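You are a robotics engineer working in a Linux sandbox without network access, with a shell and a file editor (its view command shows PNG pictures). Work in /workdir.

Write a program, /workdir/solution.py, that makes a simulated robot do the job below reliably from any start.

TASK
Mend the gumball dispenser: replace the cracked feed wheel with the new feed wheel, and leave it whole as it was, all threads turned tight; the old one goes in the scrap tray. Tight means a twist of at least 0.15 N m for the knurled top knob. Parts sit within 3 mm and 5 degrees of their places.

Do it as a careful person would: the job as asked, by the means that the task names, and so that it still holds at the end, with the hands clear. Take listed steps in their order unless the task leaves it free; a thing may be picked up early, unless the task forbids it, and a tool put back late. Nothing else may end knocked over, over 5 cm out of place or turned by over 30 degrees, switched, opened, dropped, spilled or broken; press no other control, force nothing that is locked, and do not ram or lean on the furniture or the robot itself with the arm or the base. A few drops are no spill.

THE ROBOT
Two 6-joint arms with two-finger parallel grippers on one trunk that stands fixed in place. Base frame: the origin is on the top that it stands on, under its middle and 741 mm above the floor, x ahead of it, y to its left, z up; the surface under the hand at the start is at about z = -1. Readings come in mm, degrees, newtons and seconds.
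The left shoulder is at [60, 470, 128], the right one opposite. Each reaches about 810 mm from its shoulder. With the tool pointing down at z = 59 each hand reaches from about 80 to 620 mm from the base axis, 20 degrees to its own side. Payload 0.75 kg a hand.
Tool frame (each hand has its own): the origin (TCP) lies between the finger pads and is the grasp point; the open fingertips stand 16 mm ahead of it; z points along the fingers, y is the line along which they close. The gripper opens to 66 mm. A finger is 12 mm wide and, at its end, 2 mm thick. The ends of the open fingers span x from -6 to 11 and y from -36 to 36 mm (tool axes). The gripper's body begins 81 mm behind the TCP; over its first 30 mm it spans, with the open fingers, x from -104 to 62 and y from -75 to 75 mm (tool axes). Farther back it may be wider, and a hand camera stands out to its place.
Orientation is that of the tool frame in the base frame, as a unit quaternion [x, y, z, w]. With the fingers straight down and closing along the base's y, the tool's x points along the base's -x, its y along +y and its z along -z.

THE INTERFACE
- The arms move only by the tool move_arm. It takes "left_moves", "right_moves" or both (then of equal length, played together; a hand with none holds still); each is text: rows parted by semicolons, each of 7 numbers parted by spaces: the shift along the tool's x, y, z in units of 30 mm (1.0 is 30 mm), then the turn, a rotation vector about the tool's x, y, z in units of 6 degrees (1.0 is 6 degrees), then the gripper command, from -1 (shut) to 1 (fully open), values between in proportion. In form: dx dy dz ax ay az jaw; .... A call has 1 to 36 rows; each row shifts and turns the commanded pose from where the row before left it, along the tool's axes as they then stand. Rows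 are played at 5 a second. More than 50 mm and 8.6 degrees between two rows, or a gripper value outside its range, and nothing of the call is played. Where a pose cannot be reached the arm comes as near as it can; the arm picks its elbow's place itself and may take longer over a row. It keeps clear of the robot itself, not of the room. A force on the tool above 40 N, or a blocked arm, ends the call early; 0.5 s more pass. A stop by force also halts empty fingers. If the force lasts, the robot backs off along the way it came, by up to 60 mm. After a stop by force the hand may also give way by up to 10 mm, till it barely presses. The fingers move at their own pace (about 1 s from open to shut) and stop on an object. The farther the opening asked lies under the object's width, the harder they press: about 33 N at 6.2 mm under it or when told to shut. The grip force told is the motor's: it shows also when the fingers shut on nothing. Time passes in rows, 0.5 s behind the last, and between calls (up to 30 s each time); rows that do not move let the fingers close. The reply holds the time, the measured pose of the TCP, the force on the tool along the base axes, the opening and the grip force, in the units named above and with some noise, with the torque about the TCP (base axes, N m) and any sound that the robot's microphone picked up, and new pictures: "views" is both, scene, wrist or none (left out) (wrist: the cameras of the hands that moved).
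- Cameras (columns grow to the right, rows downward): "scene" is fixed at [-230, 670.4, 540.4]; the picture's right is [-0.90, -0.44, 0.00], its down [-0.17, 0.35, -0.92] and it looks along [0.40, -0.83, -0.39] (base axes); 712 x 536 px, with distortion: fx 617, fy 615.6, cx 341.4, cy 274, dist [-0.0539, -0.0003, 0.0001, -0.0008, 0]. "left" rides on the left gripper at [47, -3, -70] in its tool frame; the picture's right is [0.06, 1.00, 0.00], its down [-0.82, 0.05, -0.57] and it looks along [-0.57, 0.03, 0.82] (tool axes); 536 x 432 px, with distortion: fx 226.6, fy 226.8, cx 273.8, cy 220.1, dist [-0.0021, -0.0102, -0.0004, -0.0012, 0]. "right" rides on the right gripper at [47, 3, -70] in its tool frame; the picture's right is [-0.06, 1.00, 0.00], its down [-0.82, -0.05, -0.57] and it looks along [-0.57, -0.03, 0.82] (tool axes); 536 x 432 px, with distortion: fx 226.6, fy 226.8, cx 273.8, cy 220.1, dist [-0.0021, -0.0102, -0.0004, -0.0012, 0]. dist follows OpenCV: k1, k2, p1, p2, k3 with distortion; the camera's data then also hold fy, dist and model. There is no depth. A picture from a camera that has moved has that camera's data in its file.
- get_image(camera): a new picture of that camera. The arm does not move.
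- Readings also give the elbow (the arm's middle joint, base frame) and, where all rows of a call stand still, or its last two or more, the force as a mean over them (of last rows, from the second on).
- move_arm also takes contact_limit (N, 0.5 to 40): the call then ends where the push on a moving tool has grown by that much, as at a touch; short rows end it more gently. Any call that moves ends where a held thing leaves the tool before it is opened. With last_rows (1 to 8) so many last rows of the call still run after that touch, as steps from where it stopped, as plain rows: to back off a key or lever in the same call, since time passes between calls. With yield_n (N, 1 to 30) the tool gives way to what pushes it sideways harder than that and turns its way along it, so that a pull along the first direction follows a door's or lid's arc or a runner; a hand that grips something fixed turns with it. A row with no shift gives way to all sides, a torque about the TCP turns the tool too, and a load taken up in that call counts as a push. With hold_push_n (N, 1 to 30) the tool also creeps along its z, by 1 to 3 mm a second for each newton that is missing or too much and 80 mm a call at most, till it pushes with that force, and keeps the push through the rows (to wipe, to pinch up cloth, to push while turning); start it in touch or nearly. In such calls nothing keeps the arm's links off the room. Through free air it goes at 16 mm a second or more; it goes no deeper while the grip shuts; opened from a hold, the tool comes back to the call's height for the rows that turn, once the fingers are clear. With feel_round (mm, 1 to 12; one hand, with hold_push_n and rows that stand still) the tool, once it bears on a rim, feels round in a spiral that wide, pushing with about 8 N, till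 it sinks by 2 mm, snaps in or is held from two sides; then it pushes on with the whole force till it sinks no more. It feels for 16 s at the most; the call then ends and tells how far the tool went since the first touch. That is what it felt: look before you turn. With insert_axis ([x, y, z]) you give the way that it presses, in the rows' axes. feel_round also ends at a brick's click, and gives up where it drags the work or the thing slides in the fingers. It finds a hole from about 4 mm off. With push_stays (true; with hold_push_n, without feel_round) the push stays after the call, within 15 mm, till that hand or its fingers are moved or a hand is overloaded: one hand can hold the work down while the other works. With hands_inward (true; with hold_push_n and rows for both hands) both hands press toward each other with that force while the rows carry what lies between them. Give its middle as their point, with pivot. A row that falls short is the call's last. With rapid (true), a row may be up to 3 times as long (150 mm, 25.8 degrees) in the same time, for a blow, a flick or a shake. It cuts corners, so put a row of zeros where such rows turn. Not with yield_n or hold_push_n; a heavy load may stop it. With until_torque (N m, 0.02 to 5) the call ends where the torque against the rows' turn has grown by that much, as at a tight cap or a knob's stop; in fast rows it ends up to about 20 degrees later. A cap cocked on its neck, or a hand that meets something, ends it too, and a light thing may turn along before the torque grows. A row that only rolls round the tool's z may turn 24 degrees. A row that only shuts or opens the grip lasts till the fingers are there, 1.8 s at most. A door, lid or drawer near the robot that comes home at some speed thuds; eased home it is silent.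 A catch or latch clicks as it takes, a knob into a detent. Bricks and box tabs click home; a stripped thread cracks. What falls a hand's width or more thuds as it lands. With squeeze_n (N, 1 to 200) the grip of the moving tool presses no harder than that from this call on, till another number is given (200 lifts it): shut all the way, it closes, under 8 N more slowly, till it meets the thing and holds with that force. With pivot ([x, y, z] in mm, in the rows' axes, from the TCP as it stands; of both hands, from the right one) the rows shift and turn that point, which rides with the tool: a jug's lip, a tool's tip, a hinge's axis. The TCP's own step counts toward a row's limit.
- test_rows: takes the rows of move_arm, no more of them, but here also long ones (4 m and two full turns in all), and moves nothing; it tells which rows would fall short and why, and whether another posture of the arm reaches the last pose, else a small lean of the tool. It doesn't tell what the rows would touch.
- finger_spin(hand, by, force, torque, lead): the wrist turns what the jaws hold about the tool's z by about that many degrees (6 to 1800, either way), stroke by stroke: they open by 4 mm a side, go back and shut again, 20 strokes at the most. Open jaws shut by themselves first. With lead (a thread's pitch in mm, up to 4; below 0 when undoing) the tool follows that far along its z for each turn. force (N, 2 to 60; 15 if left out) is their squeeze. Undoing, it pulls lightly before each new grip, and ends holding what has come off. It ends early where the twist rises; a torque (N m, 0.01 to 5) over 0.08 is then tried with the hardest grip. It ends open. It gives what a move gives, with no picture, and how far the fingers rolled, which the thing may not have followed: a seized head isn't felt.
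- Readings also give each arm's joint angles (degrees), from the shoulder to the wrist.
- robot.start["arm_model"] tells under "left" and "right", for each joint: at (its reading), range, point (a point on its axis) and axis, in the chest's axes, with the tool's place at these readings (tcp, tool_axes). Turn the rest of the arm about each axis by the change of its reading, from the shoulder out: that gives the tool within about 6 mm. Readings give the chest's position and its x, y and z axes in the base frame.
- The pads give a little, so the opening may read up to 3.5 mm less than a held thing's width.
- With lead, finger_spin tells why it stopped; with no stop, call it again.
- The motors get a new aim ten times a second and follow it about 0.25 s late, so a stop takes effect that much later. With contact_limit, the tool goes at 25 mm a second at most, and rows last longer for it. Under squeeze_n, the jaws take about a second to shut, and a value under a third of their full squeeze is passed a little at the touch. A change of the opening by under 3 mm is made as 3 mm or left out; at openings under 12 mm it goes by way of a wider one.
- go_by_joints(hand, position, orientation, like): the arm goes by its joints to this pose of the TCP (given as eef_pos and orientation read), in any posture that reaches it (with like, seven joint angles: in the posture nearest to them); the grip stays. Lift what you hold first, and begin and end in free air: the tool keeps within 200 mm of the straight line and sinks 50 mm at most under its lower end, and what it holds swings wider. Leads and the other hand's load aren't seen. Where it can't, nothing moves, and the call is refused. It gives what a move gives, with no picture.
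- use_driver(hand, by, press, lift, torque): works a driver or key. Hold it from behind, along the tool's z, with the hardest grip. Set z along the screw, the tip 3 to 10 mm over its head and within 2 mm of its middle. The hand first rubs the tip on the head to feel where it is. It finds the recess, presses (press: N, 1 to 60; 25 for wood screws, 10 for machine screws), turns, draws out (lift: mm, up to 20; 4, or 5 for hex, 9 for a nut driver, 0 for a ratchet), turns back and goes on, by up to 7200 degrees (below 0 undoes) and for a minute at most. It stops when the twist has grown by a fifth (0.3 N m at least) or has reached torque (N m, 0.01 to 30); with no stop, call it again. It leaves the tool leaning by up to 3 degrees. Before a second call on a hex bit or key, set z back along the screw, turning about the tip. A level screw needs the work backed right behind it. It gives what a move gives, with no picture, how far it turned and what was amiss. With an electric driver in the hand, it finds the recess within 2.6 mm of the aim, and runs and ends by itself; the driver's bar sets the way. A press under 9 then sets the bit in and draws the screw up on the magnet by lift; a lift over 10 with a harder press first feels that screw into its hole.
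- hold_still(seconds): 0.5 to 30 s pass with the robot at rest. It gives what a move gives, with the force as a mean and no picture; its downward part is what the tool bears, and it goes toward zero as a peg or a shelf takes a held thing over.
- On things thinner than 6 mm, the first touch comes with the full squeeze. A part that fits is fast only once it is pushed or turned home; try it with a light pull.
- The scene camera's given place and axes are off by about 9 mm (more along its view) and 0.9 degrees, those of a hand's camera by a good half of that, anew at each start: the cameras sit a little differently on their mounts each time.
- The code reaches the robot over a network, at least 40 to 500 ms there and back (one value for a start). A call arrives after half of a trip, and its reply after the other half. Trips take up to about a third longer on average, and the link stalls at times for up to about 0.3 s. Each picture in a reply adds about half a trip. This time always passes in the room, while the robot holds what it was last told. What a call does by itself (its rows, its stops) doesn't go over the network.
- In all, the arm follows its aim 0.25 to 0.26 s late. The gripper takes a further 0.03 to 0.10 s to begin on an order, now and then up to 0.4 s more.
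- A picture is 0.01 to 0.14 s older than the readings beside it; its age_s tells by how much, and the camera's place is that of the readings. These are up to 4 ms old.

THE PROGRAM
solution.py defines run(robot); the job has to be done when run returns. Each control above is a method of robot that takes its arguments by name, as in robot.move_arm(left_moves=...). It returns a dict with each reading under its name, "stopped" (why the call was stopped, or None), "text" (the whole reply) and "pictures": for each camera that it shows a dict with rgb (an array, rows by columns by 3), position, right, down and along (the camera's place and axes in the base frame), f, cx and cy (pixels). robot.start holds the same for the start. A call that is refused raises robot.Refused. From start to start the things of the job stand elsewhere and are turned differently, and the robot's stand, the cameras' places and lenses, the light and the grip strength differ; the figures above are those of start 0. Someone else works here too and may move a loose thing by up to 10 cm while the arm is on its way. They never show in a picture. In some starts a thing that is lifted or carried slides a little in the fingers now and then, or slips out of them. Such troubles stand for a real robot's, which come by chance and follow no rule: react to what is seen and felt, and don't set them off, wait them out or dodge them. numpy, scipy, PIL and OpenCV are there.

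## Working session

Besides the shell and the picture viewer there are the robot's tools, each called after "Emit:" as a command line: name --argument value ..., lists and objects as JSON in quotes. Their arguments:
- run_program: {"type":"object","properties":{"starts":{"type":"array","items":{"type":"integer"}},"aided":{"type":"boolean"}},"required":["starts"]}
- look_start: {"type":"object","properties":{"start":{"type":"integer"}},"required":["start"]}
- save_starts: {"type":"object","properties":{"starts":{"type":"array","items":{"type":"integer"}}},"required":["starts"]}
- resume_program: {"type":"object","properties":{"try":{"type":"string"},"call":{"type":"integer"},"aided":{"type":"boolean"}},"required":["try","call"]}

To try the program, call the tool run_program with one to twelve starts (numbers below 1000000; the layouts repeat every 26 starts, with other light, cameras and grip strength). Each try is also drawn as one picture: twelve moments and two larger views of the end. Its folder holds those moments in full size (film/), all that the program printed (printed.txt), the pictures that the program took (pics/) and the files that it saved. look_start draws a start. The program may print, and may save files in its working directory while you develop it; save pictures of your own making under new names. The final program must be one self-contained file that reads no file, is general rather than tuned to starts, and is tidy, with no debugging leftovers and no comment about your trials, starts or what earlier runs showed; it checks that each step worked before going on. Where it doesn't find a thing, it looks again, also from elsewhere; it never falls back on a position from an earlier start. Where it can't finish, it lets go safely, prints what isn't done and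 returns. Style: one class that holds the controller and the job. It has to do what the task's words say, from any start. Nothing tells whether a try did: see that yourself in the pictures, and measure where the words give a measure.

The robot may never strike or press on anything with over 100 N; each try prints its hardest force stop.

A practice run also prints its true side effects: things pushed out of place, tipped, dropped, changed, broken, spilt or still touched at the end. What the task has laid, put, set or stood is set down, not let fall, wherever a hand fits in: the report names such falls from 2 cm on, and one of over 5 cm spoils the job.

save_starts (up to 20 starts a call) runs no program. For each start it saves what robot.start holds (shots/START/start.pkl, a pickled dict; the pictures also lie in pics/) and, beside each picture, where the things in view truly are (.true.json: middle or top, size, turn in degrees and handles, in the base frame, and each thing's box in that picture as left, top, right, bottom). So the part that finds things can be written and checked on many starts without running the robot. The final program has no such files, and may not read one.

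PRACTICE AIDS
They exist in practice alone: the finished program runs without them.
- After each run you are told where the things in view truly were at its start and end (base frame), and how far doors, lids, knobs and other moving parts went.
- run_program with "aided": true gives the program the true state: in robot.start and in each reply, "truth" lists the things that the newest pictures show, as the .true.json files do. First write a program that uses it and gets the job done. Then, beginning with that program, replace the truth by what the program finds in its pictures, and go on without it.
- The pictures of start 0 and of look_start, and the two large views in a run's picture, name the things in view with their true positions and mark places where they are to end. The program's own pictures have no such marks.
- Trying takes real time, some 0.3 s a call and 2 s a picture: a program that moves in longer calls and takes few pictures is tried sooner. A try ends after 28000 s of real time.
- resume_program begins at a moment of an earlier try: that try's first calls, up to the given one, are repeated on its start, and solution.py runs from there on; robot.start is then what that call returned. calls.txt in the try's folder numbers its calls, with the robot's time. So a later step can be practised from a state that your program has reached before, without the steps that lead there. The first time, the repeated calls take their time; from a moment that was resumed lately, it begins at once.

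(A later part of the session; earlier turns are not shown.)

View /tmp/m.png

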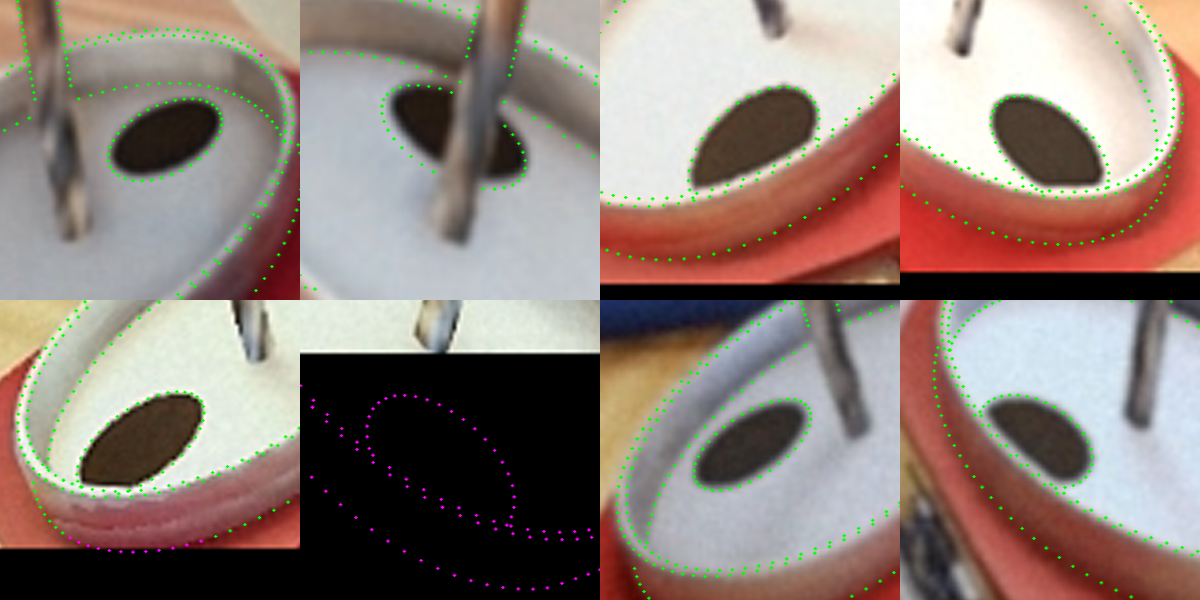

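```bash
cd /workdir && wc -l src/*.py && cat src/8job.py
```

```text
  162 src/1kin.py
  137 src/2cal.py
  282 src/3vis.py
  101 src/4parts.py
  232 src/6arm.py
  209 src/7room.py
  397 src/8job.py
 1520 total

    # ------------------------------------------------------------------------ finding things again

    def looks_of(self, name):
        """The shape that shows where a thing is, and how far that shape lies over the thing's foot."""
        if name == "base" and self.stack:
            shape, height = PARTS[self.stack[-1]].shown_as
            return SHAPES[shape], height * UP
        return SHAPES[PARTS[name].shape if name in PARTS else name], np.zeros(3)

    def room_for(self, name, distance):
        """The cells near a thing's last place where no other loose part could be taken for it."""
        allowed = (apart(PLAN, self.things[name].place) < distance) & (self.wall_gap > 0)
        for other in PARTS.keys() - {name, *self.stack}:
            allowed &= apart(PLAN, self.things[other].place) > PARTS[other].radius * (name in PARTS)
        return allowed

    def locate(self, name, views):
        """Bring a thing's pose up to date; tells whether it is much as it was."""
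        thing, (shape, rise) = self.things[name], self.looks_of(name)
        through_glass = self.held and self.held.name == "globe"  # which blurs heights and small marks
        shape = shape.body() if through_glass else shape
        found = match(shape, views, thing.place + rise, about_z(thing.yaw), rise=0 if through_glass else 2)
        wanted = FAINT if apart(found.place, thing.place) < 4 else SURE
        if min(found.score, 1.5 * edge_scores(shape, views[-1:], found.place, found.axes)[0]) < wanted:
            found = find(shape, views[-1:], [thing.place[2] + rise[2]], self.room_for(name, 160))
            if found.score < SURE:
                raise Mishap(f"the {name} is not where it was")
        moved = apart(found.place, thing.place)
        turned = wrap(bearing(found.axes[:, 0]) - thing.yaw, shape.period) if shape.period else 0
        self.note(name, found.place - rise, turned)
        return moved < 15 and abs(turned) < 10

    def search(self, name):
        """Look the whole table over for the tray and for a part, which may also be anywhere down the rod."""
        def seek(method, thing, *where):
            return best_of(method(self.looks_of(thing)[0], views[hand], *where) for hand in HANDS)

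        def accept(thing, found):
            period = self.looks_of(thing)[0].period
            self.note(thing, found.place, period and wrap(bearing(found.axes[:, 0]) - self.things[thing].yaw, period))

        for hand in HANDS:
            self.park(hand)
        views = {hand: [self.view_of(hand, shot) for shot in shots] for hand, shots in self.survey().items()}
        tray = seek(find, "tray", [self.table], self.room_for("tray", 200))
        if tray.score > SURE:
            accept("tray", tray)
        seat = self.things["base"].place + PARTS[name].seat * UP
        on_table = seek(find, name, [self.table + TRAY_FLOOR / 2], self.room_for(name, 800))
        on_rod = seek(match, name, seat + 10 * UP, np.eye(3), 4.5, 16)
        found = on_table if on_table.score > max(on_rod.score, 1.1 * SURE) else on_rod
        if found.score < FAINT:
            raise Mishap(f"the {name} is nowhere to be seen")
        seated = found is on_rod and found.place[2] < seat[2] + 4
        self.stack = [part for part in self.stack if part != name] + [name] * bool(seated)
        accept(name, found)

    def look_round(self, hand, name, place, axes):
        """Views of a thing from both sides of a tool pose, where fingers and load hide the least of it."""
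        arm, (shape, rise), views = self.arms[hand], self.looks_of(name), [self.look(hand)]
        mount, origin = camera_mount(arm.nominal, arm.calibration), self.things[name].place + rise
        points = origin + outline(shape.body(), place + axes @ mount[0] - origin)[0]
        for side in (-1, 1):
            moves = grid((120, 30), (60, 30), (25, 25), (20, 20)) + [-60, 90 * side, 0, 0]
            places, turned = place + moves[:, :3] @ about_z(bearing(axes[:, 1]) - 90).T, about_z(moves[:, 3]) @ axes
            pixels = project(views[0].picture, ((places + turned @ mount[0])[:, None], turned @ mount[1]), points)
            detours = np.linalg.norm((moves - [0, 60 * side, 0, 0]) / [60, 60, 60, 20], axis=1)
            costs = (self.strain(hand, self.angles_for(hand, places, turned)) + detours
                     - 12 * sample(views[0].usable, pixels).mean(axis=1))
            if np.isfinite(costs).any():
                self.travel(hand, places[costs.argmin()], turned[costs.argmin()])
                views.append(self.look(hand))
        return views[-2:]

    def holds(self, hand, name):
        return abs(self.reading[hand + "_width"] - PARTS[name].width) < 0.15 * PARTS[name].width

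    def gauge(self, hand):
        """Check that the part is still held and measure how it sits in the fingers; false if that doesn't show."""
        held, part, view = self.held, PARTS[self.held.name], self.look(hand, past_load=False)
        if not self.holds(hand, held.name):
            raise Mishap(f"the {held.name} has slipped from the fingers")
        shape, (place, axes), guesses = SHAPES[part.shape], self.pose(hand), []
        shifts = grid((9, 1.5), (0, 1), (9, 1.5)) @ axes.T
        for pitch in range(-15, 16, 5):
            pivoted = axes @ about_y(pitch)
            pose = place + axes @ part.pinch + pivoted @ (held.place - part.pinch), pivoted @ held.axes
            scores = edge_scores(shape, [view], *pose, shifts) - (np.linalg.norm(shifts, axis=1) + abs(pitch)) / 200
            guesses.append((scores.max(), pose[0] + shifts[scores.argmax()], pose[1]))
        starts = [(place + axes @ held.place, axes @ held.axes), max(guesses, key=lambda guess: guess[0])[1:]]
        found = best_of(refine(shape, [view], *start, [2, 2, 2, 3, 3, 3], play=16) for start in starts)
        if found.score > FAINT:
            held.place, held.axes = (found.place - place) @ axes, axes.T @ found.axes
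        return found.score > FAINT

    # ------------------------------------------------------------------------------ handling parts

    def backed_off(self, hand, place, axes, distance):
        place = place - distance * axes[:, 2]
        return place, within_reach(hand, place - self.arms[hand].shift, axes)

    def carrying(self, foot, yaw):
        """The tool's pose at which the held part stands upright at a place."""
        axes = about_z(yaw) @ self.held.axes.T
        return foot - axes @ self.held.place, axes

    def home_yaw(self, name):
        """Wheel and plate line up with the outlet; round parts go back turned as they stood."""
        return self.things["base"].yaw if SHAPES[PARTS[name].shape].period else 0.0

    def close_in(self, hand, name, grasp):
        """Look at a part on the way to the pose that `grasp` gives for it; false if it has moved."""
        views = []
        self.call_on(hand)
        for go, distance in ((self.travel, HOVER), (self.line, 35)):
            go(hand, *self.backed_off(hand, *grasp(), distance))
            views.append(self.look(hand))
            if not self.locate("base" if name in self.stack else name, views):
                self.line(hand, *self.backed_off(hand, *self.pose(hand), HOVER - distance))
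                return False
        self.set_opening(hand, PARTS[name].loose)
        near = self.backed_off(hand, *grasp(), 8)
        self.line(hand, *near, step=5)
        self.settle(hand, *near, level=1.5, height=3)
        self.line(hand, *self.backed_off(hand, *grasp(), 0), step=3, free=False)
        return True

    def draw_back(self, hand, name):
        place, axes = self.pose(hand)
        self.set_opening(hand, PARTS[name].loose)
        self.line(hand, *self.backed_off(hand, place + 4 * UP, axes, 8), step=4, free=False)
        self.line(hand, *self.backed_off(hand, place, axes, HOVER))
        self.set_opening(hand, 66)

    def take(self, hand, name, azimuth, tilt):
        """Grip a part and lift it clear; false if it has moved."""
        part, thing = PARTS[name], self.things[name]

        def grasp():
            return grasp_pose(part, thing.place, azimuth, tilt)

        if not self.close_in(hand, name, grasp):
            return False
        self.settle(hand, *grasp(), level=0.9, height=1.3)
        place, axes = self.pose(hand)
        if np.linalg.norm(place - grasp()[0]) > 4:
            raise Mishap(f"the fingers did not get to the {name}")
        self.set_opening(hand, part.firm)
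        if not self.holds(hand, name):
            raise Mishap(f"the fingers missed the {name}")
        self.held = SimpleNamespace(name=name, place=(thing.place - place) @ axes, axes=axes.T @ about_z(thing.yaw))
        if name in self.stack:
            self.stack.remove(name)
        self.lift(hand)
        if not self.gauge(hand):
            raise Mishap(f"the {name} does not show in the fingers")
        return True

    def lift(self, hand):
        """Raise the held part off the table, or over the rod."""
        place, axes = self.pose(hand)
        foot = place + axes @ self.held.place - self.things["base"].place
        clear = ROD_TIP + ROD_GAP if np.hypot(*foot[:2]) < 50 else 45
        self.line(hand, place + max(clear - foot[2], 0) * UP, axes, step=4, free=False)

    def let_go(self, hand):
        """Note where the part stands, leave it, and give a view of it."""
        held, (place, axes) = self.held, self.pose(hand)
        thing = self.things[held.name]
        thing.place, thing.yaw = place + axes @ held.place, bearing(axes @ held.axes[:, 0])
        self.held = None
        self.draw_back(hand, held.name)
        return self.look(hand)

    def carry_over(self, hand, name, height, yaw):
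        """Look past the held part at a thing, and carry the part over it."""
        for _ in range(3):
            over = self.carrying(self.things[name].place + height * UP, yaw)
            if self.locate(name, self.look_round(hand, name, *over)):
                return self.travel(hand, *self.carrying(self.things[name].place + height * UP, yaw))
        raise Mishap(f"the {name} does not stay in one place")

    def put_down(self, hand, foot, yaw, blind=14):
        """Stand the held part at a place, feeling the way from `blind` over it."""
        name = self.held.name
        self.travel(hand, *self.carrying(foot + 45 * UP, yaw))
        self.gauge(hand)
        place, axes = self.carrying(foot, yaw)
        self.line(hand, place + blind * UP, axes, step=6)
        self.settle(hand, place + blind * UP, axes, level=2, height=2.5)
        if abs(self.lower(hand, place, axes, 9)) > 9:
            raise Mishap(f"the {name} found no footing")
        view = self.let_go(hand)
        self.locate(name, [view])
        return view

    def put_in_tray(self, hand, yaw):
        thing, tray = self.things[self.held.name], self.things["tray"]
        self.carry_over(hand, "tray", 110, yaw)
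        self.locate("tray", [self.put_down(hand, tray.place + TRAY_FLOOR * UP, yaw, blind=32)])
        if apart(thing.place, tray.place) > 40:
            raise Mishap("the cracked wheel is not in the tray")

    def put_on(self, hand, yaw):
        """Lower the held part over the rod to its seat, feeling round for the way in if it is held up."""
        name, part, base = self.held.name, PARTS[self.held.name], self.things["base"]

        def over_seat(height):
            if not self.gauge(hand):
                raise Mishap(f"the {name} does not show in the fingers")
            place, axes = self.carrying(base.place + (part.seat + height) * UP + offset, yaw)
            if 180 - lean(axes) < part.least_tilt - 6:
                raise Mishap(f"the {name} has swung in the fingers")
            return place, axes

        self.carry_over(hand, "base", ROD_TIP + ROD_GAP, yaw)
        yaw += wrap(self.home_yaw(name) - yaw, part.period)
        for offset in PECKS:
            start = over_seat(part.entry + 10)
            self.line(hand, *start, step=4)
            self.settle(hand, *start, level=0.7, height=2)
            if (all(self.lower(hand, *over_seat(height), 0) <= 0 for height in part.checks)
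                    and -6 < self.lower(hand, *over_seat(0), 6) < part.snag / 2):
                break
            self.line(hand, *start, step=4, free=False)
        else:
            raise Mishap(f"the {name} did not go down to its seat")
        self.stack.append(name)
        self.free_thread = 360 * THREAD_TURNS
        self.check_seat(name, self.let_go(hand))

    def check_seat(self, name, view):
        base, (shape, rise) = self.things["base"], self.looks_of("base")
        found = match(shape, [view], base.place + rise, about_z(self.things[name].yaw), rise=6)
        self.note("base", base.place)
        if found.score < SURE or np.linalg.norm(found.place - rise - base.place) > max(PARTS[name].snag / 2, 4):
            raise Mishap(f"the {name} does not sit in its place")
        if shape.period:
            self.things[name].yaw = bearing(found.axes[:, 0])
            if abs(wrap(self.things[name].yaw - base.yaw, shape.period)) > 3:
                raise Mishap(f"the {name} is not in line with the outlet")

    def bring(self, name, target):
        """Bring a part "aside", to the "tray" or to its "seat"."""
        for _ in range(6):
            move = self.plan(name, target)
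            if not self.take(move.hand, name, move.azimuth, move.tilt):
                continue
            if move.target == "seat":
                self.put_on(move.hand, move.yaw)
            elif move.target == "tray":
                self.put_in_tray(move.hand, move.yaw)
            else:
                self.put_down(move.hand, move.place, move.yaw)
            if move.target == target:
                return
        raise Mishap(f"the {name} does not stay in one place")

    # ------------------------------------------------------------------------------------ the knob

    def knob_pose(self, hand, roll=0):
        place = self.things["base"].place + KNOB_GRIP * UP
        return self.backed_off(hand, place, tool_axes(bearing(place - SHOULDER[hand]), 0, roll), 0)

    def go_to_knob(self):
        """Set the nearer hand on the knob; gives it and the ends of the stroke that its wrist has room for."""
        hand = min(HANDS, key=lambda each: apart(self.things["base"].place, SHOULDER[each]))
        if not any(self.close_in(hand, "knob", lambda: self.knob_pose(hand)) for _ in range(3)):
            raise Mishap("the dispenser does not stay in one place")
        ends = []
        for way in (-1, 1):
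            rolls = way * np.arange(0, 151, 10)
            postures = np.array([self.angles_for(hand, *self.knob_pose(hand, roll)) for roll in rolls])
            clear = self.clearance(hand, postures, self.things["base"].place) > 10
            ends.append(rolls[np.logical_and.accumulate(clear[1:]).sum()])
        if ends[1] - ends[0] < 60:
            raise Mishap("the hand has no room to turn the knob")
        return hand, *ends

    def grip_knob(self, hand, roll):
        self.roll(hand, roll)
        self.settle(hand, *self.knob_pose(hand, roll), level=0.9, height=2)
        self.set_opening(hand, PARTS["knob"].firm)
        if not self.holds(hand, "knob"):
            raise Mishap("the fingers missed the knob")
        self.press(hand, KNOB_PUSH)

    def release_knob(self, hand):
        self.press(hand, 0)
        self.set_opening(hand, PARTS["knob"].loose)

    def leave_knob(self, hand):
        """Draw back and give the gap that shows between knob and lid."""
        self.roll(hand, 0)
        self.draw_back(hand, "knob")
        views = self.look_round(hand, "base", *self.pose(hand))
        self.locate("base", views)
        home = self.things["knob"].place - THREAD_TURNS * THREAD_PITCH * UP
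        found = match(SHAPES["knob"], views, home + 3 * UP, np.eye(3), reach=0, rise=6)
        if found.score < SURE:
            raise Mishap("the knob does not show on the rod")
        return found.place[2] - home[2]

    def unscrew(self):
        if "knob" not in self.stack:
            return
        hand, low, high = self.go_to_knob()
        for _ in range(0, int(360 * (THREAD_TURNS + 0.5)), high - low):
            self.grip_knob(hand, high)
            self.roll(hand, low, step=15)
            self.release_knob(hand)
        if self.leave_knob(hand) < (THREAD_TURNS - 1.5) * THREAD_PITCH:
            raise Mishap("the knob has not come off its thread")

    def wind(self, hand, angle, end):
        """One stroke that does the knob up, in short steps toward the thread's end; true when it is tight."""
        twists = [TIGHT]
        while angle < end:
            step = min(max(self.free_thread - 40, 3 if twists[-1] > SNUG else 10), end - angle)
            angle, self.free_thread = angle + step, self.free_thread - step
            twists.append(self.roll(hand, angle))
            if min(twists[-2:]) > WELL_TIGHT or np.greater(twists, TIGHT).sum() >= 8:
                return True
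        return False

    def tighten(self):
        if "knob" not in self.stack:
            self.bring("knob", "seat")
        hand, low, high = self.go_to_knob()
        for _ in range(0, 360 * (THREAD_TURNS + 2), high - low):
            self.grip_knob(hand, low)
            tight = self.wind(hand, low, high)
            self.release_knob(hand)
            if tight:
                break
        if self.leave_knob(hand) > 2 or not tight:
            raise Mishap("the knob is not tight on the lid")

    # ------------------------------------------------------------------------------------- the job

    def get_clear(self, name):
        """After a mishap: stand a part that is still held on the table, and free the working hand."""
        hand = self.worker
        self.anchor(hand)
        if self.held and self.holds(hand, name):
            self.lift(hand)
            spots, crowding = self.free_spots(name)
            feet = spots[:, None]
            costs = self.strain(hand, self.angles_for(hand, *self.carrying(feet, AZIMUTHS)), feet) + crowding[:, None]
            if not np.isfinite(costs).any():
                raise Mishap(f"there is no room for the {name}")
            spot, yaw = np.unravel_index(costs.argmin(), costs.shape)
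            self.put_down(hand, spots[spot], AZIMUTHS[yaw])
        self.held = None
        if self.clearance(hand, self.joints(hand)) < 10:
            self.draw_back(hand, name)
        self.set_opening(hand, 66)

    def attempt(self, name, step):
        """Do a step with a part; after a mishap, get clear, look for the part and try again."""
        for tried in range(TRIES):
            try:
                if tried and name:
                    self.search(name)
                step()
                return True
            except Mishap as mishap:
                print(f"Trouble: {mishap}.")
            for _ in range(TRIES * bool(self.worker)):
                with suppress(Mishap):
                    self.get_clear(name)
                    break
            if self.held:
                break
        return False

    def mend(self):
        def carry(words, name, target):
            return words.format(name), name, lambda: self.bring(name, target)

        steps = [("find the things on the table", None, self.take_stock),
                 ("unscrew the knob", "knob", self.unscrew),
                 *(carry("take the {} off", name, "aside") for name in ("knob", "lid", "globe", "plate")),
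                 carry("put the {} in the scrap tray", "cracked wheel", "tray"),
                 *(carry("fit the {}", name, "seat") for name in ("new wheel", "plate", "globe", "lid", "knob")),
                 ("tighten the knob", "knob", self.tighten)]
        while steps and self.attempt(*steps[0][1:]):
            steps.pop(0)
        if self.worker:
            with suppress(Mishap):
                self.park(self.worker)
        print(f"Not done: {'; '.join(step[0] for step in steps)}." if steps else "The dispenser is mended.")


def run(robot):
    GumballRepair(robot).mend()
```

```bash
cd /workdir && cat src/7room.py && cat src/4parts.py
```

```text
    def take_stock(self):
        """Calibrate both hands, and find the dispenser, the new wheel, the tray and the bare table."""
        def views(hand):
            return [self.view_of(hand, shot) for shot in shots[hand]]

        def seek(shape, heights, allowed):
            found = {hand: find(SHAPES[shape], views(hand), heights, allowed) for hand in HANDS}
            best = best_of(found.values())
            if best.score < SURE:
                raise Mishap(f"the {shape} was not found")
            return {hand: found[hand] for hand in sorted(HANDS, key=lambda hand: -found[hand].score)
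                    if apart(found[hand].place, best.place) < 45}

        def aligned(found):
            hand, best = next(iter(found.items()))
            arm = self.arms[hand]
            return SimpleNamespace(place=swung(hand, best.place, waists[hand]) + arm.shift,
                                   yaw=bearing(best.axes[:, 0]) + waists[hand])

        shots = self.survey()
        for hand in HANDS:
            self.calibrate_hand(hand, shots[hand])
        rise = PARTS["lid"].seat * UP
        tops = seek("top", rise[2] + np.arange(-15, 16, 6), apart(PLAN, [150, 0]) < 450)
        base = next(iter(tops.values())).place - rise
        wheels, trays = (seek(shape, [base[2]], apart(PLAN, base) > 80) for shape in ("wheel", "tray"))
        waists = self.align_hands([found for found in (tops, tops, wheels, trays) if len(found) == 2])
        self.things = {name: SimpleNamespace(yaw=0.0) for name in ["base", *self.stack]}
        self.things.update({"new wheel": aligned(wheels), "tray": aligned(trays)})
        self.note("base", aligned(tops).place - rise)
        self.table = self.things["base"].place[2]
        self.map_table(*(bare_table(views(hand), self.table) for hand in HANDS))

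    def align_hands(self, sightings):
        """Turn and shift each arm's frame so that both see things at the same places; gives the turns."""
        def misses(changes):
            left, right = ([swung(hand, found[hand].place, change[0]) + change[1:] for found in sightings]
                           for hand, change in zip(HANDS, changes.reshape(2, 4)))
            return np.r_[np.subtract(left, right).ravel() / 2, changes / np.tile([1, 3, 3, 3], 2)]

        miss, jacobian = slopes(misses, np.zeros(8))
        changes = -np.linalg.lstsq(jacobian, miss, rcond=None)[0].reshape(2, 4)
        for hand, change in zip(HANDS, changes):
            arm = self.arms[hand]
            arm.calibration[0] += change[0]
            arm.goal, arm.shift = arm.goal + [change[0], 0, 0, 0, 0, 0], change[1:]
        return dict(zip(HANDS, changes[:, 0]))

    def note(self, name, place, turned=0):
        """Note where a thing is now; the parts on the base go with it."""
        self.things[name].place = place
        self.things[name].yaw += turned
        if name == "base":
            for part in self.stack:
                self.note(part, place + PARTS[part].seat * UP, turned)

    # ------------------------------------------------------------------------------ keeping clear

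    def map_table(self, left, right):
        """Near a wall only the hand of that side is trusted, as the other one sees in under it."""
        def distance_to(cells):
            return CELL * ndimage.distance_transform_edt(~cells)

        def wide_parts(cells, radius, growth):
            return distance_to(distance_to(~cells) > radius) <= radius + growth

        def walls_round(bare):
            unknown = ~wide_parts(bare, 22, 0) & (PLAN[..., 0] > 185)  # ahead of the arms' base plates
            for x, y, radius, _ in self.blocks():
                unknown &= apart(PLAN, [x, y]) > radius + 25
            return wide_parts(unknown, 20, 12)

        bare = np.where(PLAN[..., 1] > 0, left, right) | (left | right) & (distance_to(walls_round(left | right)) > 140)
        walls = walls_round(bare)
        self.floor_gap = distance_to(~wide_parts(np.pad(bare[1:-1, 1:-1], 1), 22, -8))
        self.wall_gap = distance_to(walls) - distance_to(~walls)

    def blocks(self):
        """Upright cylinders that cover the known things: x, y, radius, height."""
        sizes = {"base": [(74, 88), (44, 103), (4, ROD_TIP)], "tray": [(92, 28)]}
        for name, part in PARTS.items():
            if not (self.held and self.held.name == name):
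                sizes[name] = [(part.radius, part.height + self.things[name].place[2] - self.table)]
        return ROBOT_BLOCKS + [(*self.things[name].place[:2], *size) for name in sizes for size in sizes[name]]

    def clearance(self, hand, q, at_work=None):
        """The gap round the arm and its load, for any array of joint angles.

        The table and what stands at the place `at_work` don't count when that is given.
        """
        elbow, wrist, place, axes = arm_points(hand, q)
        probes = [(place + axes @ point, radius, radius) for *point, radius in HAND_BALLS]
        probes += [(wrist + share * (elbow - wrist), 36, 36) for share in (0, 0.2, 0.4, 0.7)]
        if self.held:
            probes.append((place + axes @ self.held.place, PARTS[self.held.name].radius, 0))
        blocks, gaps = np.array(self.blocks()), []
        ignored = 0 if at_work is None else 1000 * (apart(at_work[..., None, :], blocks) < 10)
        for point, radius, depth in probes:
            point = point + self.arms[hand].shift
            height = point[..., 2:] - depth - self.table
            sideways = apart(point[..., None, :], blocks) - blocks[:, 2] - radius
            gaps.append((np.maximum(sideways, height - blocks[:, 3]) + ignored).min(axis=-1))
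            to_wall = on_plan(self.wall_gap, point - WALL_LEAN * np.minimum(height, WALL_HEIGHT))
            gaps.append(np.maximum(to_wall - radius, height[..., 0] - WALL_HEIGHT))
            gaps.append(apart(point, MAST_LEAN * np.maximum(point[..., 2:] - 100, 0)) - 19 - radius)
            if at_work is None:
                gaps.append(height[..., 0])
        return np.min(gaps, axis=0)

    def strain(self, hand, q, at_work=None):
        """How awkward or cramped postures are; infinite where they can't be taken."""
        margin = joint_margin(q)
        able, gap = margin > 1, np.zeros(margin.shape)
        work = None if at_work is None else np.broadcast_to(at_work, q.shape[:-1] + (3,))[able]
        gap[able] = self.clearance(hand, q[able], work)
        reach = apart(forward(hand, q)[0], SHOULDER[hand])
        cost = (8 / np.maximum(margin, 1) + (reach / 430) ** 3 + np.exp((42 - q[..., 2]) / 8) + (q[..., 3] / 65) ** 2
                + np.exp((25 - gap) / 10))
        return np.where(gap > 0, cost, np.inf)

    def travel(self, hand, place, axes):
        """Go to a pose by the clearest of several ways: up, across and down."""
        def rise(q, level):
            at, turned = forward(hand, q)
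            path = np.vstack([q, line_path(hand, q, at + max(self.table + level - at[2], 0) * UP, turned, 16)])
            return path[np.logical_and.accumulate(joint_margin(path) >= min(joint_margin(q), 0))]

        goal, ways = self.angles_for(hand, place, axes), []
        for level in (0, 120, 180, 240, 290, 330, 370, 410, 440):
            up, down = rise(self.arms[hand].goal, level), rise(goal, level)
            drawn_in = [inverse(hand, SHOULDER[hand] * [1, 1, 0] + 230 * heading(q[0]) + max(level, 120) * UP,
                                tool_axes(q[0], 15, q[5])) for q in np.linspace(up[-1], down[-1], 3)]
            for by_way_of in ([], *([stop] for stop in drawn_in), drawn_in[::2]):
                stops = [up[-1], *by_way_of, down[-1]]
                across = [swing_path(hand, a, b) for a, b in zip(stops, stops[1:])]
                path = np.vstack([up[1:], *across, down[::-1], goal, goal])
                gaps = self.clearance(hand, path)
                ways.append((np.exp((30 - gaps) / 8).sum() + 0.3 * len(path), gaps, path))
        _, gaps, path = min(ways, key=lambda way: way[0])
        if joint_margin(goal) < -1 or gaps.min() < min(gaps[0], gaps[-1], 5) - 5:
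            raise Mishap("there is no clear way for the arm")
        self.play({hand: path})

    def park(self, hand):
        place, axes = survey_pose(hand, *SURVEY[0])
        if np.linalg.norm(self.pose(hand)[0] - place) > 30:
            self.travel(hand, place, axes)

    def call_on(self, hand):
        """Only one arm works at a time; the other waits at its side of the table."""
        self.park(HANDS[1 - HANDS.index(hand)])
        self.anchor(hand)
        self.worker = hand

    # ---------------------------------------------------------------------------------- planning

    def free_spots(self, name):
        """Places on the table for a part, and how much it would be in the way at each."""
        part, spots = PARTS[name], PLAN[::14, ::14].reshape(-1, 3) + self.table * UP
        blocks = np.array(self.blocks())
        gaps = apart(spots[:, None], blocks) - blocks[:, 2] - part.radius
        room = on_plan(self.floor_gap, spots) - part.radius
        costs = (np.exp(-gaps / 55) @ (1 + (part.height + np.minimum(blocks[:, 3], 110)) / 35)
                 + 6 * np.exp(-room / 25) + 5 * np.exp((part.radius - on_plan(self.wall_gap, spots)) / 50))
        free = (room > 20) & (gaps.min(axis=1) > 25)
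        return spots[free], costs[free]

    def grasp_costs(self, part, feet, grips, turned=0):
        """The strain of holding and lifting a part, by place, grip (hand and tilt) and azimuth."""
        feet, costs = np.reshape(feet, (-1, 1, 3)), []
        on_rod = apart(feet, self.things["base"].place) < 10
        lift = np.where(on_rod, ROD_TIP + ROD_GAP - part.seat, 45)[..., None] * UP
        for hand, tilt in grips:
            place, axes = grasp_pose(part, feet, AZIMUTHS + turned, tilt)
            cost = self.strain(hand, self.angles_for(hand, np.array([place, place + lift]), axes), feet).max(axis=0)
            barred = on_rod & (tilt < part.least_tilt) | (SIDE[hand] * feet[..., 1] < -220)
            costs.append(np.where(barred, np.inf, cost + 0.25 * part.tilts.index(tilt)))
        return np.stack(costs, axis=1).astype(np.float32)

    def plan(self, name, target):
        """The next carry that brings a part "aside", to the "tray" or to its "seat", maybe by way of the table."""
        part, thing = PARTS[name], self.things[name]
        grips = list(itertools.product(HANDS, part.tilts))
        spots, crowding = self.free_spots(name)
        here, there = self.grasp_costs(part, thing.place, grips), self.grasp_costs(part, spots, grips)
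        costs, turned = carry_costs(here, there) + crowding[:, None, None, None], 0
        costs += (abs(wrap(AZIMUTHS)) / 400 + apart(spots, thing.place)[:, None] / 500)[..., None, None]
        if target != "aside":
            goal, period = self.things["tray"].place + TRAY_FLOOR * UP, 10
            if target == "seat":
                goal, period = self.things["base"].place + part.seat * UP, part.period
                turned = self.home_yaw(name) - thing.yaw
            at_goal = self.grasp_costs(part, goal, grips, turned)
            if name == "plate":  # its turn shows best when the collar doesn't hide its window
                at_goal += 4 * (abs(wrap(AZIMUTHS - thing.yaw)) > 145)
            onward = carry_costs(there, at_goal).min(axis=(-2, -1))
            fitting = np.where((AZIMUTHS[:, None] + AZIMUTHS) % period == 0, 0, np.inf)
            costs += (onward[:, None] + fitting).min(axis=-1)[..., None, None]
            direct = carry_costs(here, at_goal) + fitting[0, :, None, None]
            if direct.min() <= costs.min():
                costs, spots = direct, [goal]
            else:
                target, turned = "aside", 0
        if not np.isfinite(costs).any():
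            raise Mishap(f"neither hand can carry the {name}")
        spot, steps, grip, azimuth = np.unravel_index(costs.argmin(), costs.shape)
        return SimpleNamespace(hand=grips[grip][0], tilt=grips[grip][1], azimuth=AZIMUTHS[azimuth], target=target,
                               place=spots[spot], yaw=thing.yaw + turned + AZIMUTHS[steps], cost=costs.min())



# ----------------------------------------------------------------------------------- the parts


def tube(inner, outer, low, high):
    return [(inner, low), (outer, low), (outer, high), (inner, high)]


LID_BODY = [(0, 0), (40.4, 0), (40.4, 8), (28, 14), (13, 18), (13, 30), (0, 30)]
KNOB_BODY = [(0, 0), (12, 0), (14, 2), (14, 14), (11, 17.7), (0, 18)]
BASE_BODY = [tube(0, 43, 60, 88), tube(41, 43, 88, 102), tube(0, 3, 88, 228)]
ROD = [(3, 122, 170), (3, 170, 216)]
POCKETS, BRISTLES = (0, 120, 240), np.arange(-2, 3) * 3.75
SHAPES = {
    "top": Shape(solid(LID_BODY, np.add(KNOB_BODY, [0, 30])), [(40.45, 8.1), (40.3, 0), (14, 44.1), (11, 47.7)],
                 [(13, 18, 30)]),
    "capped lid": Shape(solid(LID_BODY, tube(0, 15, 30, 54)), [(40.45, 8.1), (40.3, 0), (13, 18.2)], [(13, 18, 30)]),
    "lid": Shape(solid(LID_BODY), [(40.45, 8.1), (40.3, 0), (13, 18.2), (13, 30)], [(13, 18, 30)]),
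    "knob": Shape(solid(KNOB_BODY), [(13.95, 13.9), (11.05, 17.6), (13.95, 2)], [(13.95, 2, 14)]),
    "globe": Shape(solid(), [(36.3, 108), (32.8, 108), (44.8, 0), (48.7, 0)], ball=(60.9, 52.2, 22, 88),
                   openings=[(32.8, 108), (44.8, 0)]),
    "seated globe": Shape(solid(tube(0, 43, 0, 8), tube(41, 43, 0, 14), tube(0, 15, 0, 30), tube(0, 3, 0, 140)),
                          [(36.3, 108), (32.8, 108), (41, 14)], [(3, 34, 82), (3, 82, 128)], ball=(60.9, 52.2, 30, 88)),
    "plate": Shape(solid(tube(0, 38.7, 0, 2), tube(0, 14.9, 0, 18)),
                   [(38.72, 2.1), (38.72, 0), (14.9, 2.1), (14.9, 18), (11.17, 18)], [(14.9, 2, 18)],
                   [(26.4, 180, 9.47, 2.1)], [(1.1, 17.5, 35.5, y, 3.2) for y in BRISTLES], period=360),
    "wheel": Shape(solid(tube(0, 38.66, 1, 8), tube(0, 9.9, 0, 30)),
                   [(38.66, 8), (38.66, 1), (9.9, 8), (9.9, 29.9), (3.8, 29.9)], [(9.9, 8, 30)],
                   [(24.4, angle, 11.44, 8) for angle in POCKETS], period=120),
    "base": Shape(solid(*BASE_BODY), [(42.5, 102.5), (41, 102), (41, 88), (43.4, 88.8)], ROD,
                  [(25, -2.2, 11.68, 88.2)], period=360),
    "base with wheel": Shape(solid(*BASE_BODY, tube(0, 38.66, 88, 96), tube(0, 9.9, 88, 118)),
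                             [(42.5, 102.5), (41, 102), (38.66, 96), (9.9, 117.9), (43.4, 88.8)],
                             ROD + [(9.9, 96, 118)], [(24.4, angle, 11.44, 96) for angle in POCKETS], period=120),
    "base with plate": Shape(solid(*BASE_BODY, tube(0, 38.7, 88, 98), tube(0, 14.9, 88, 114), tube(0, 9.9, 88, 118)),
                             [(42.5, 102.5), (41, 102), (38.72, 98.1), (14.9, 114), (43.4, 88.8)],
                             ROD + [(14.9, 98, 114)], [(26.4, 180, 9.47, 98.1)],
                             [(1.1, 17.5, 35.5, y, 99.2) for y in BRISTLES], period=360),
    "tray": Shape(solid(), [(14.7, 28)], sides=(60, 45), period=180),
}


@dataclass
class Part:
    """How a part sits on the dispenser and how it is held. Heights count from its foot."""
    shape: str
    radius: float
    height: float
    seat: float  # height of its foot over the table when it is in place
    entry: float  # how far over the seat it has to find its way in
    snag: float  # the least height over the seat at which it can be held up
    shown_as: tuple  # the dispenser's look while this is the top part, and that shape's height
    period: int  # the turn after which it fits again
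    tilts: tuple  # tilts of the tool that hold it well
    least_tilt: int  # the tilt at which the gripper clears the rod
    floor: float  # height of the fingertips
    pinch: tuple  # the point of the tool that lies on its axis
    width: float  # the opening that holds it
    loose: float  # the opening that lets go
    checks: tuple = ()  # heights over the seat at which it is gauged again, as the rod may twist it in the fingers
    firm: float = 0  # the opening to ask for; the globe is held by spreading the fingers in its neck


WHEEL = Part("wheel", radius=39, height=30, seat=88, entry=141, snag=14, shown_as=("base with wheel", 0), period=120,
             tilts=(40, 35, 45, 15, 0, -15), least_tilt=35, floor=13.5, pinch=(3, 0, 9), width=18.5, loose=34,
             checks=(115, 20))
PARTS = {
    "cracked wheel": WHEEL,
    "new wheel": WHEEL,
    "plate": Part("plate", radius=39, height=18, seat=96, entry=22, snag=6, shown_as=("base with plate", 0),
                  period=360, tilts=(40, 35, 45, 15, 0), least_tilt=35, floor=7.5, pinch=(3, 0, 9), width=28.7,
                  loose=42),
    "globe": Part("globe", radius=62, height=108, seat=88, entry=15, snag=14, shown_as=("seated globe", 88),
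                  period=360, tilts=(20, 10, 30), least_tilt=10, floor=93, pinch=(3.3, 0, 3), width=48.3, loose=36,
                  firm=66),
    "lid": Part("lid", radius=41, height=30, seat=190, entry=39, snag=6, shown_as=("lid", 190), period=360,
                tilts=(10, 20, 0, 30), least_tilt=0, floor=20.5, pinch=(3, 0, 11), width=24.8, loose=42,
                checks=(12,)),
    "knob": Part("knob", radius=15, height=18, seat=225.5, entry=4, snag=4, shown_as=("capped lid", 190), period=10,
                 tilts=(0, 10, 20, 30), least_tilt=0, floor=2, pinch=(2, 0, 9), width=27.4, loose=42),
}
ROD_TIP, ROD_GAP = 229, 16  # height of the rod, and the room that a carried part keeps over it
THREAD_TURNS, THREAD_PITCH = 6, 1
KNOB_GRIP, KNOB_PUSH = 237, 10  # height of the TCP on the knob, and the push (N) that keeps the base from turning
# Twists in N m, with the wrist's friction in them: the knob bears on the lid, is tight, is tight with a margin.
SNUG, TIGHT, WELL_TIGHT = 0.1, 0.21, 0.26
TRAY_FLOOR = 4
AZIMUTHS = np.arange(0, 360, 10)


def grasp_pose(part, foot, azimuth, tilt):
    """The tool's pose that holds a part standing at `foot`."""
    plain = tool_axes(0, tilt)
    lowest = min(plain[2] @ corner for corner in ([-6, 0, 16], [11, 0, 16]))
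    return foot + (part.floor - lowest) * UP - (plain[0] @ part.pinch) * heading(azimuth), tool_axes(azimuth, tilt)


def carry_costs(start, end):
    """From costs by grip and azimuth at both ends, those by turn on the way, grip and first azimuth."""
    return np.stack([start + np.roll(end, -steps, axis=-1) for steps in range(len(AZIMUTHS))], axis=-3)
```

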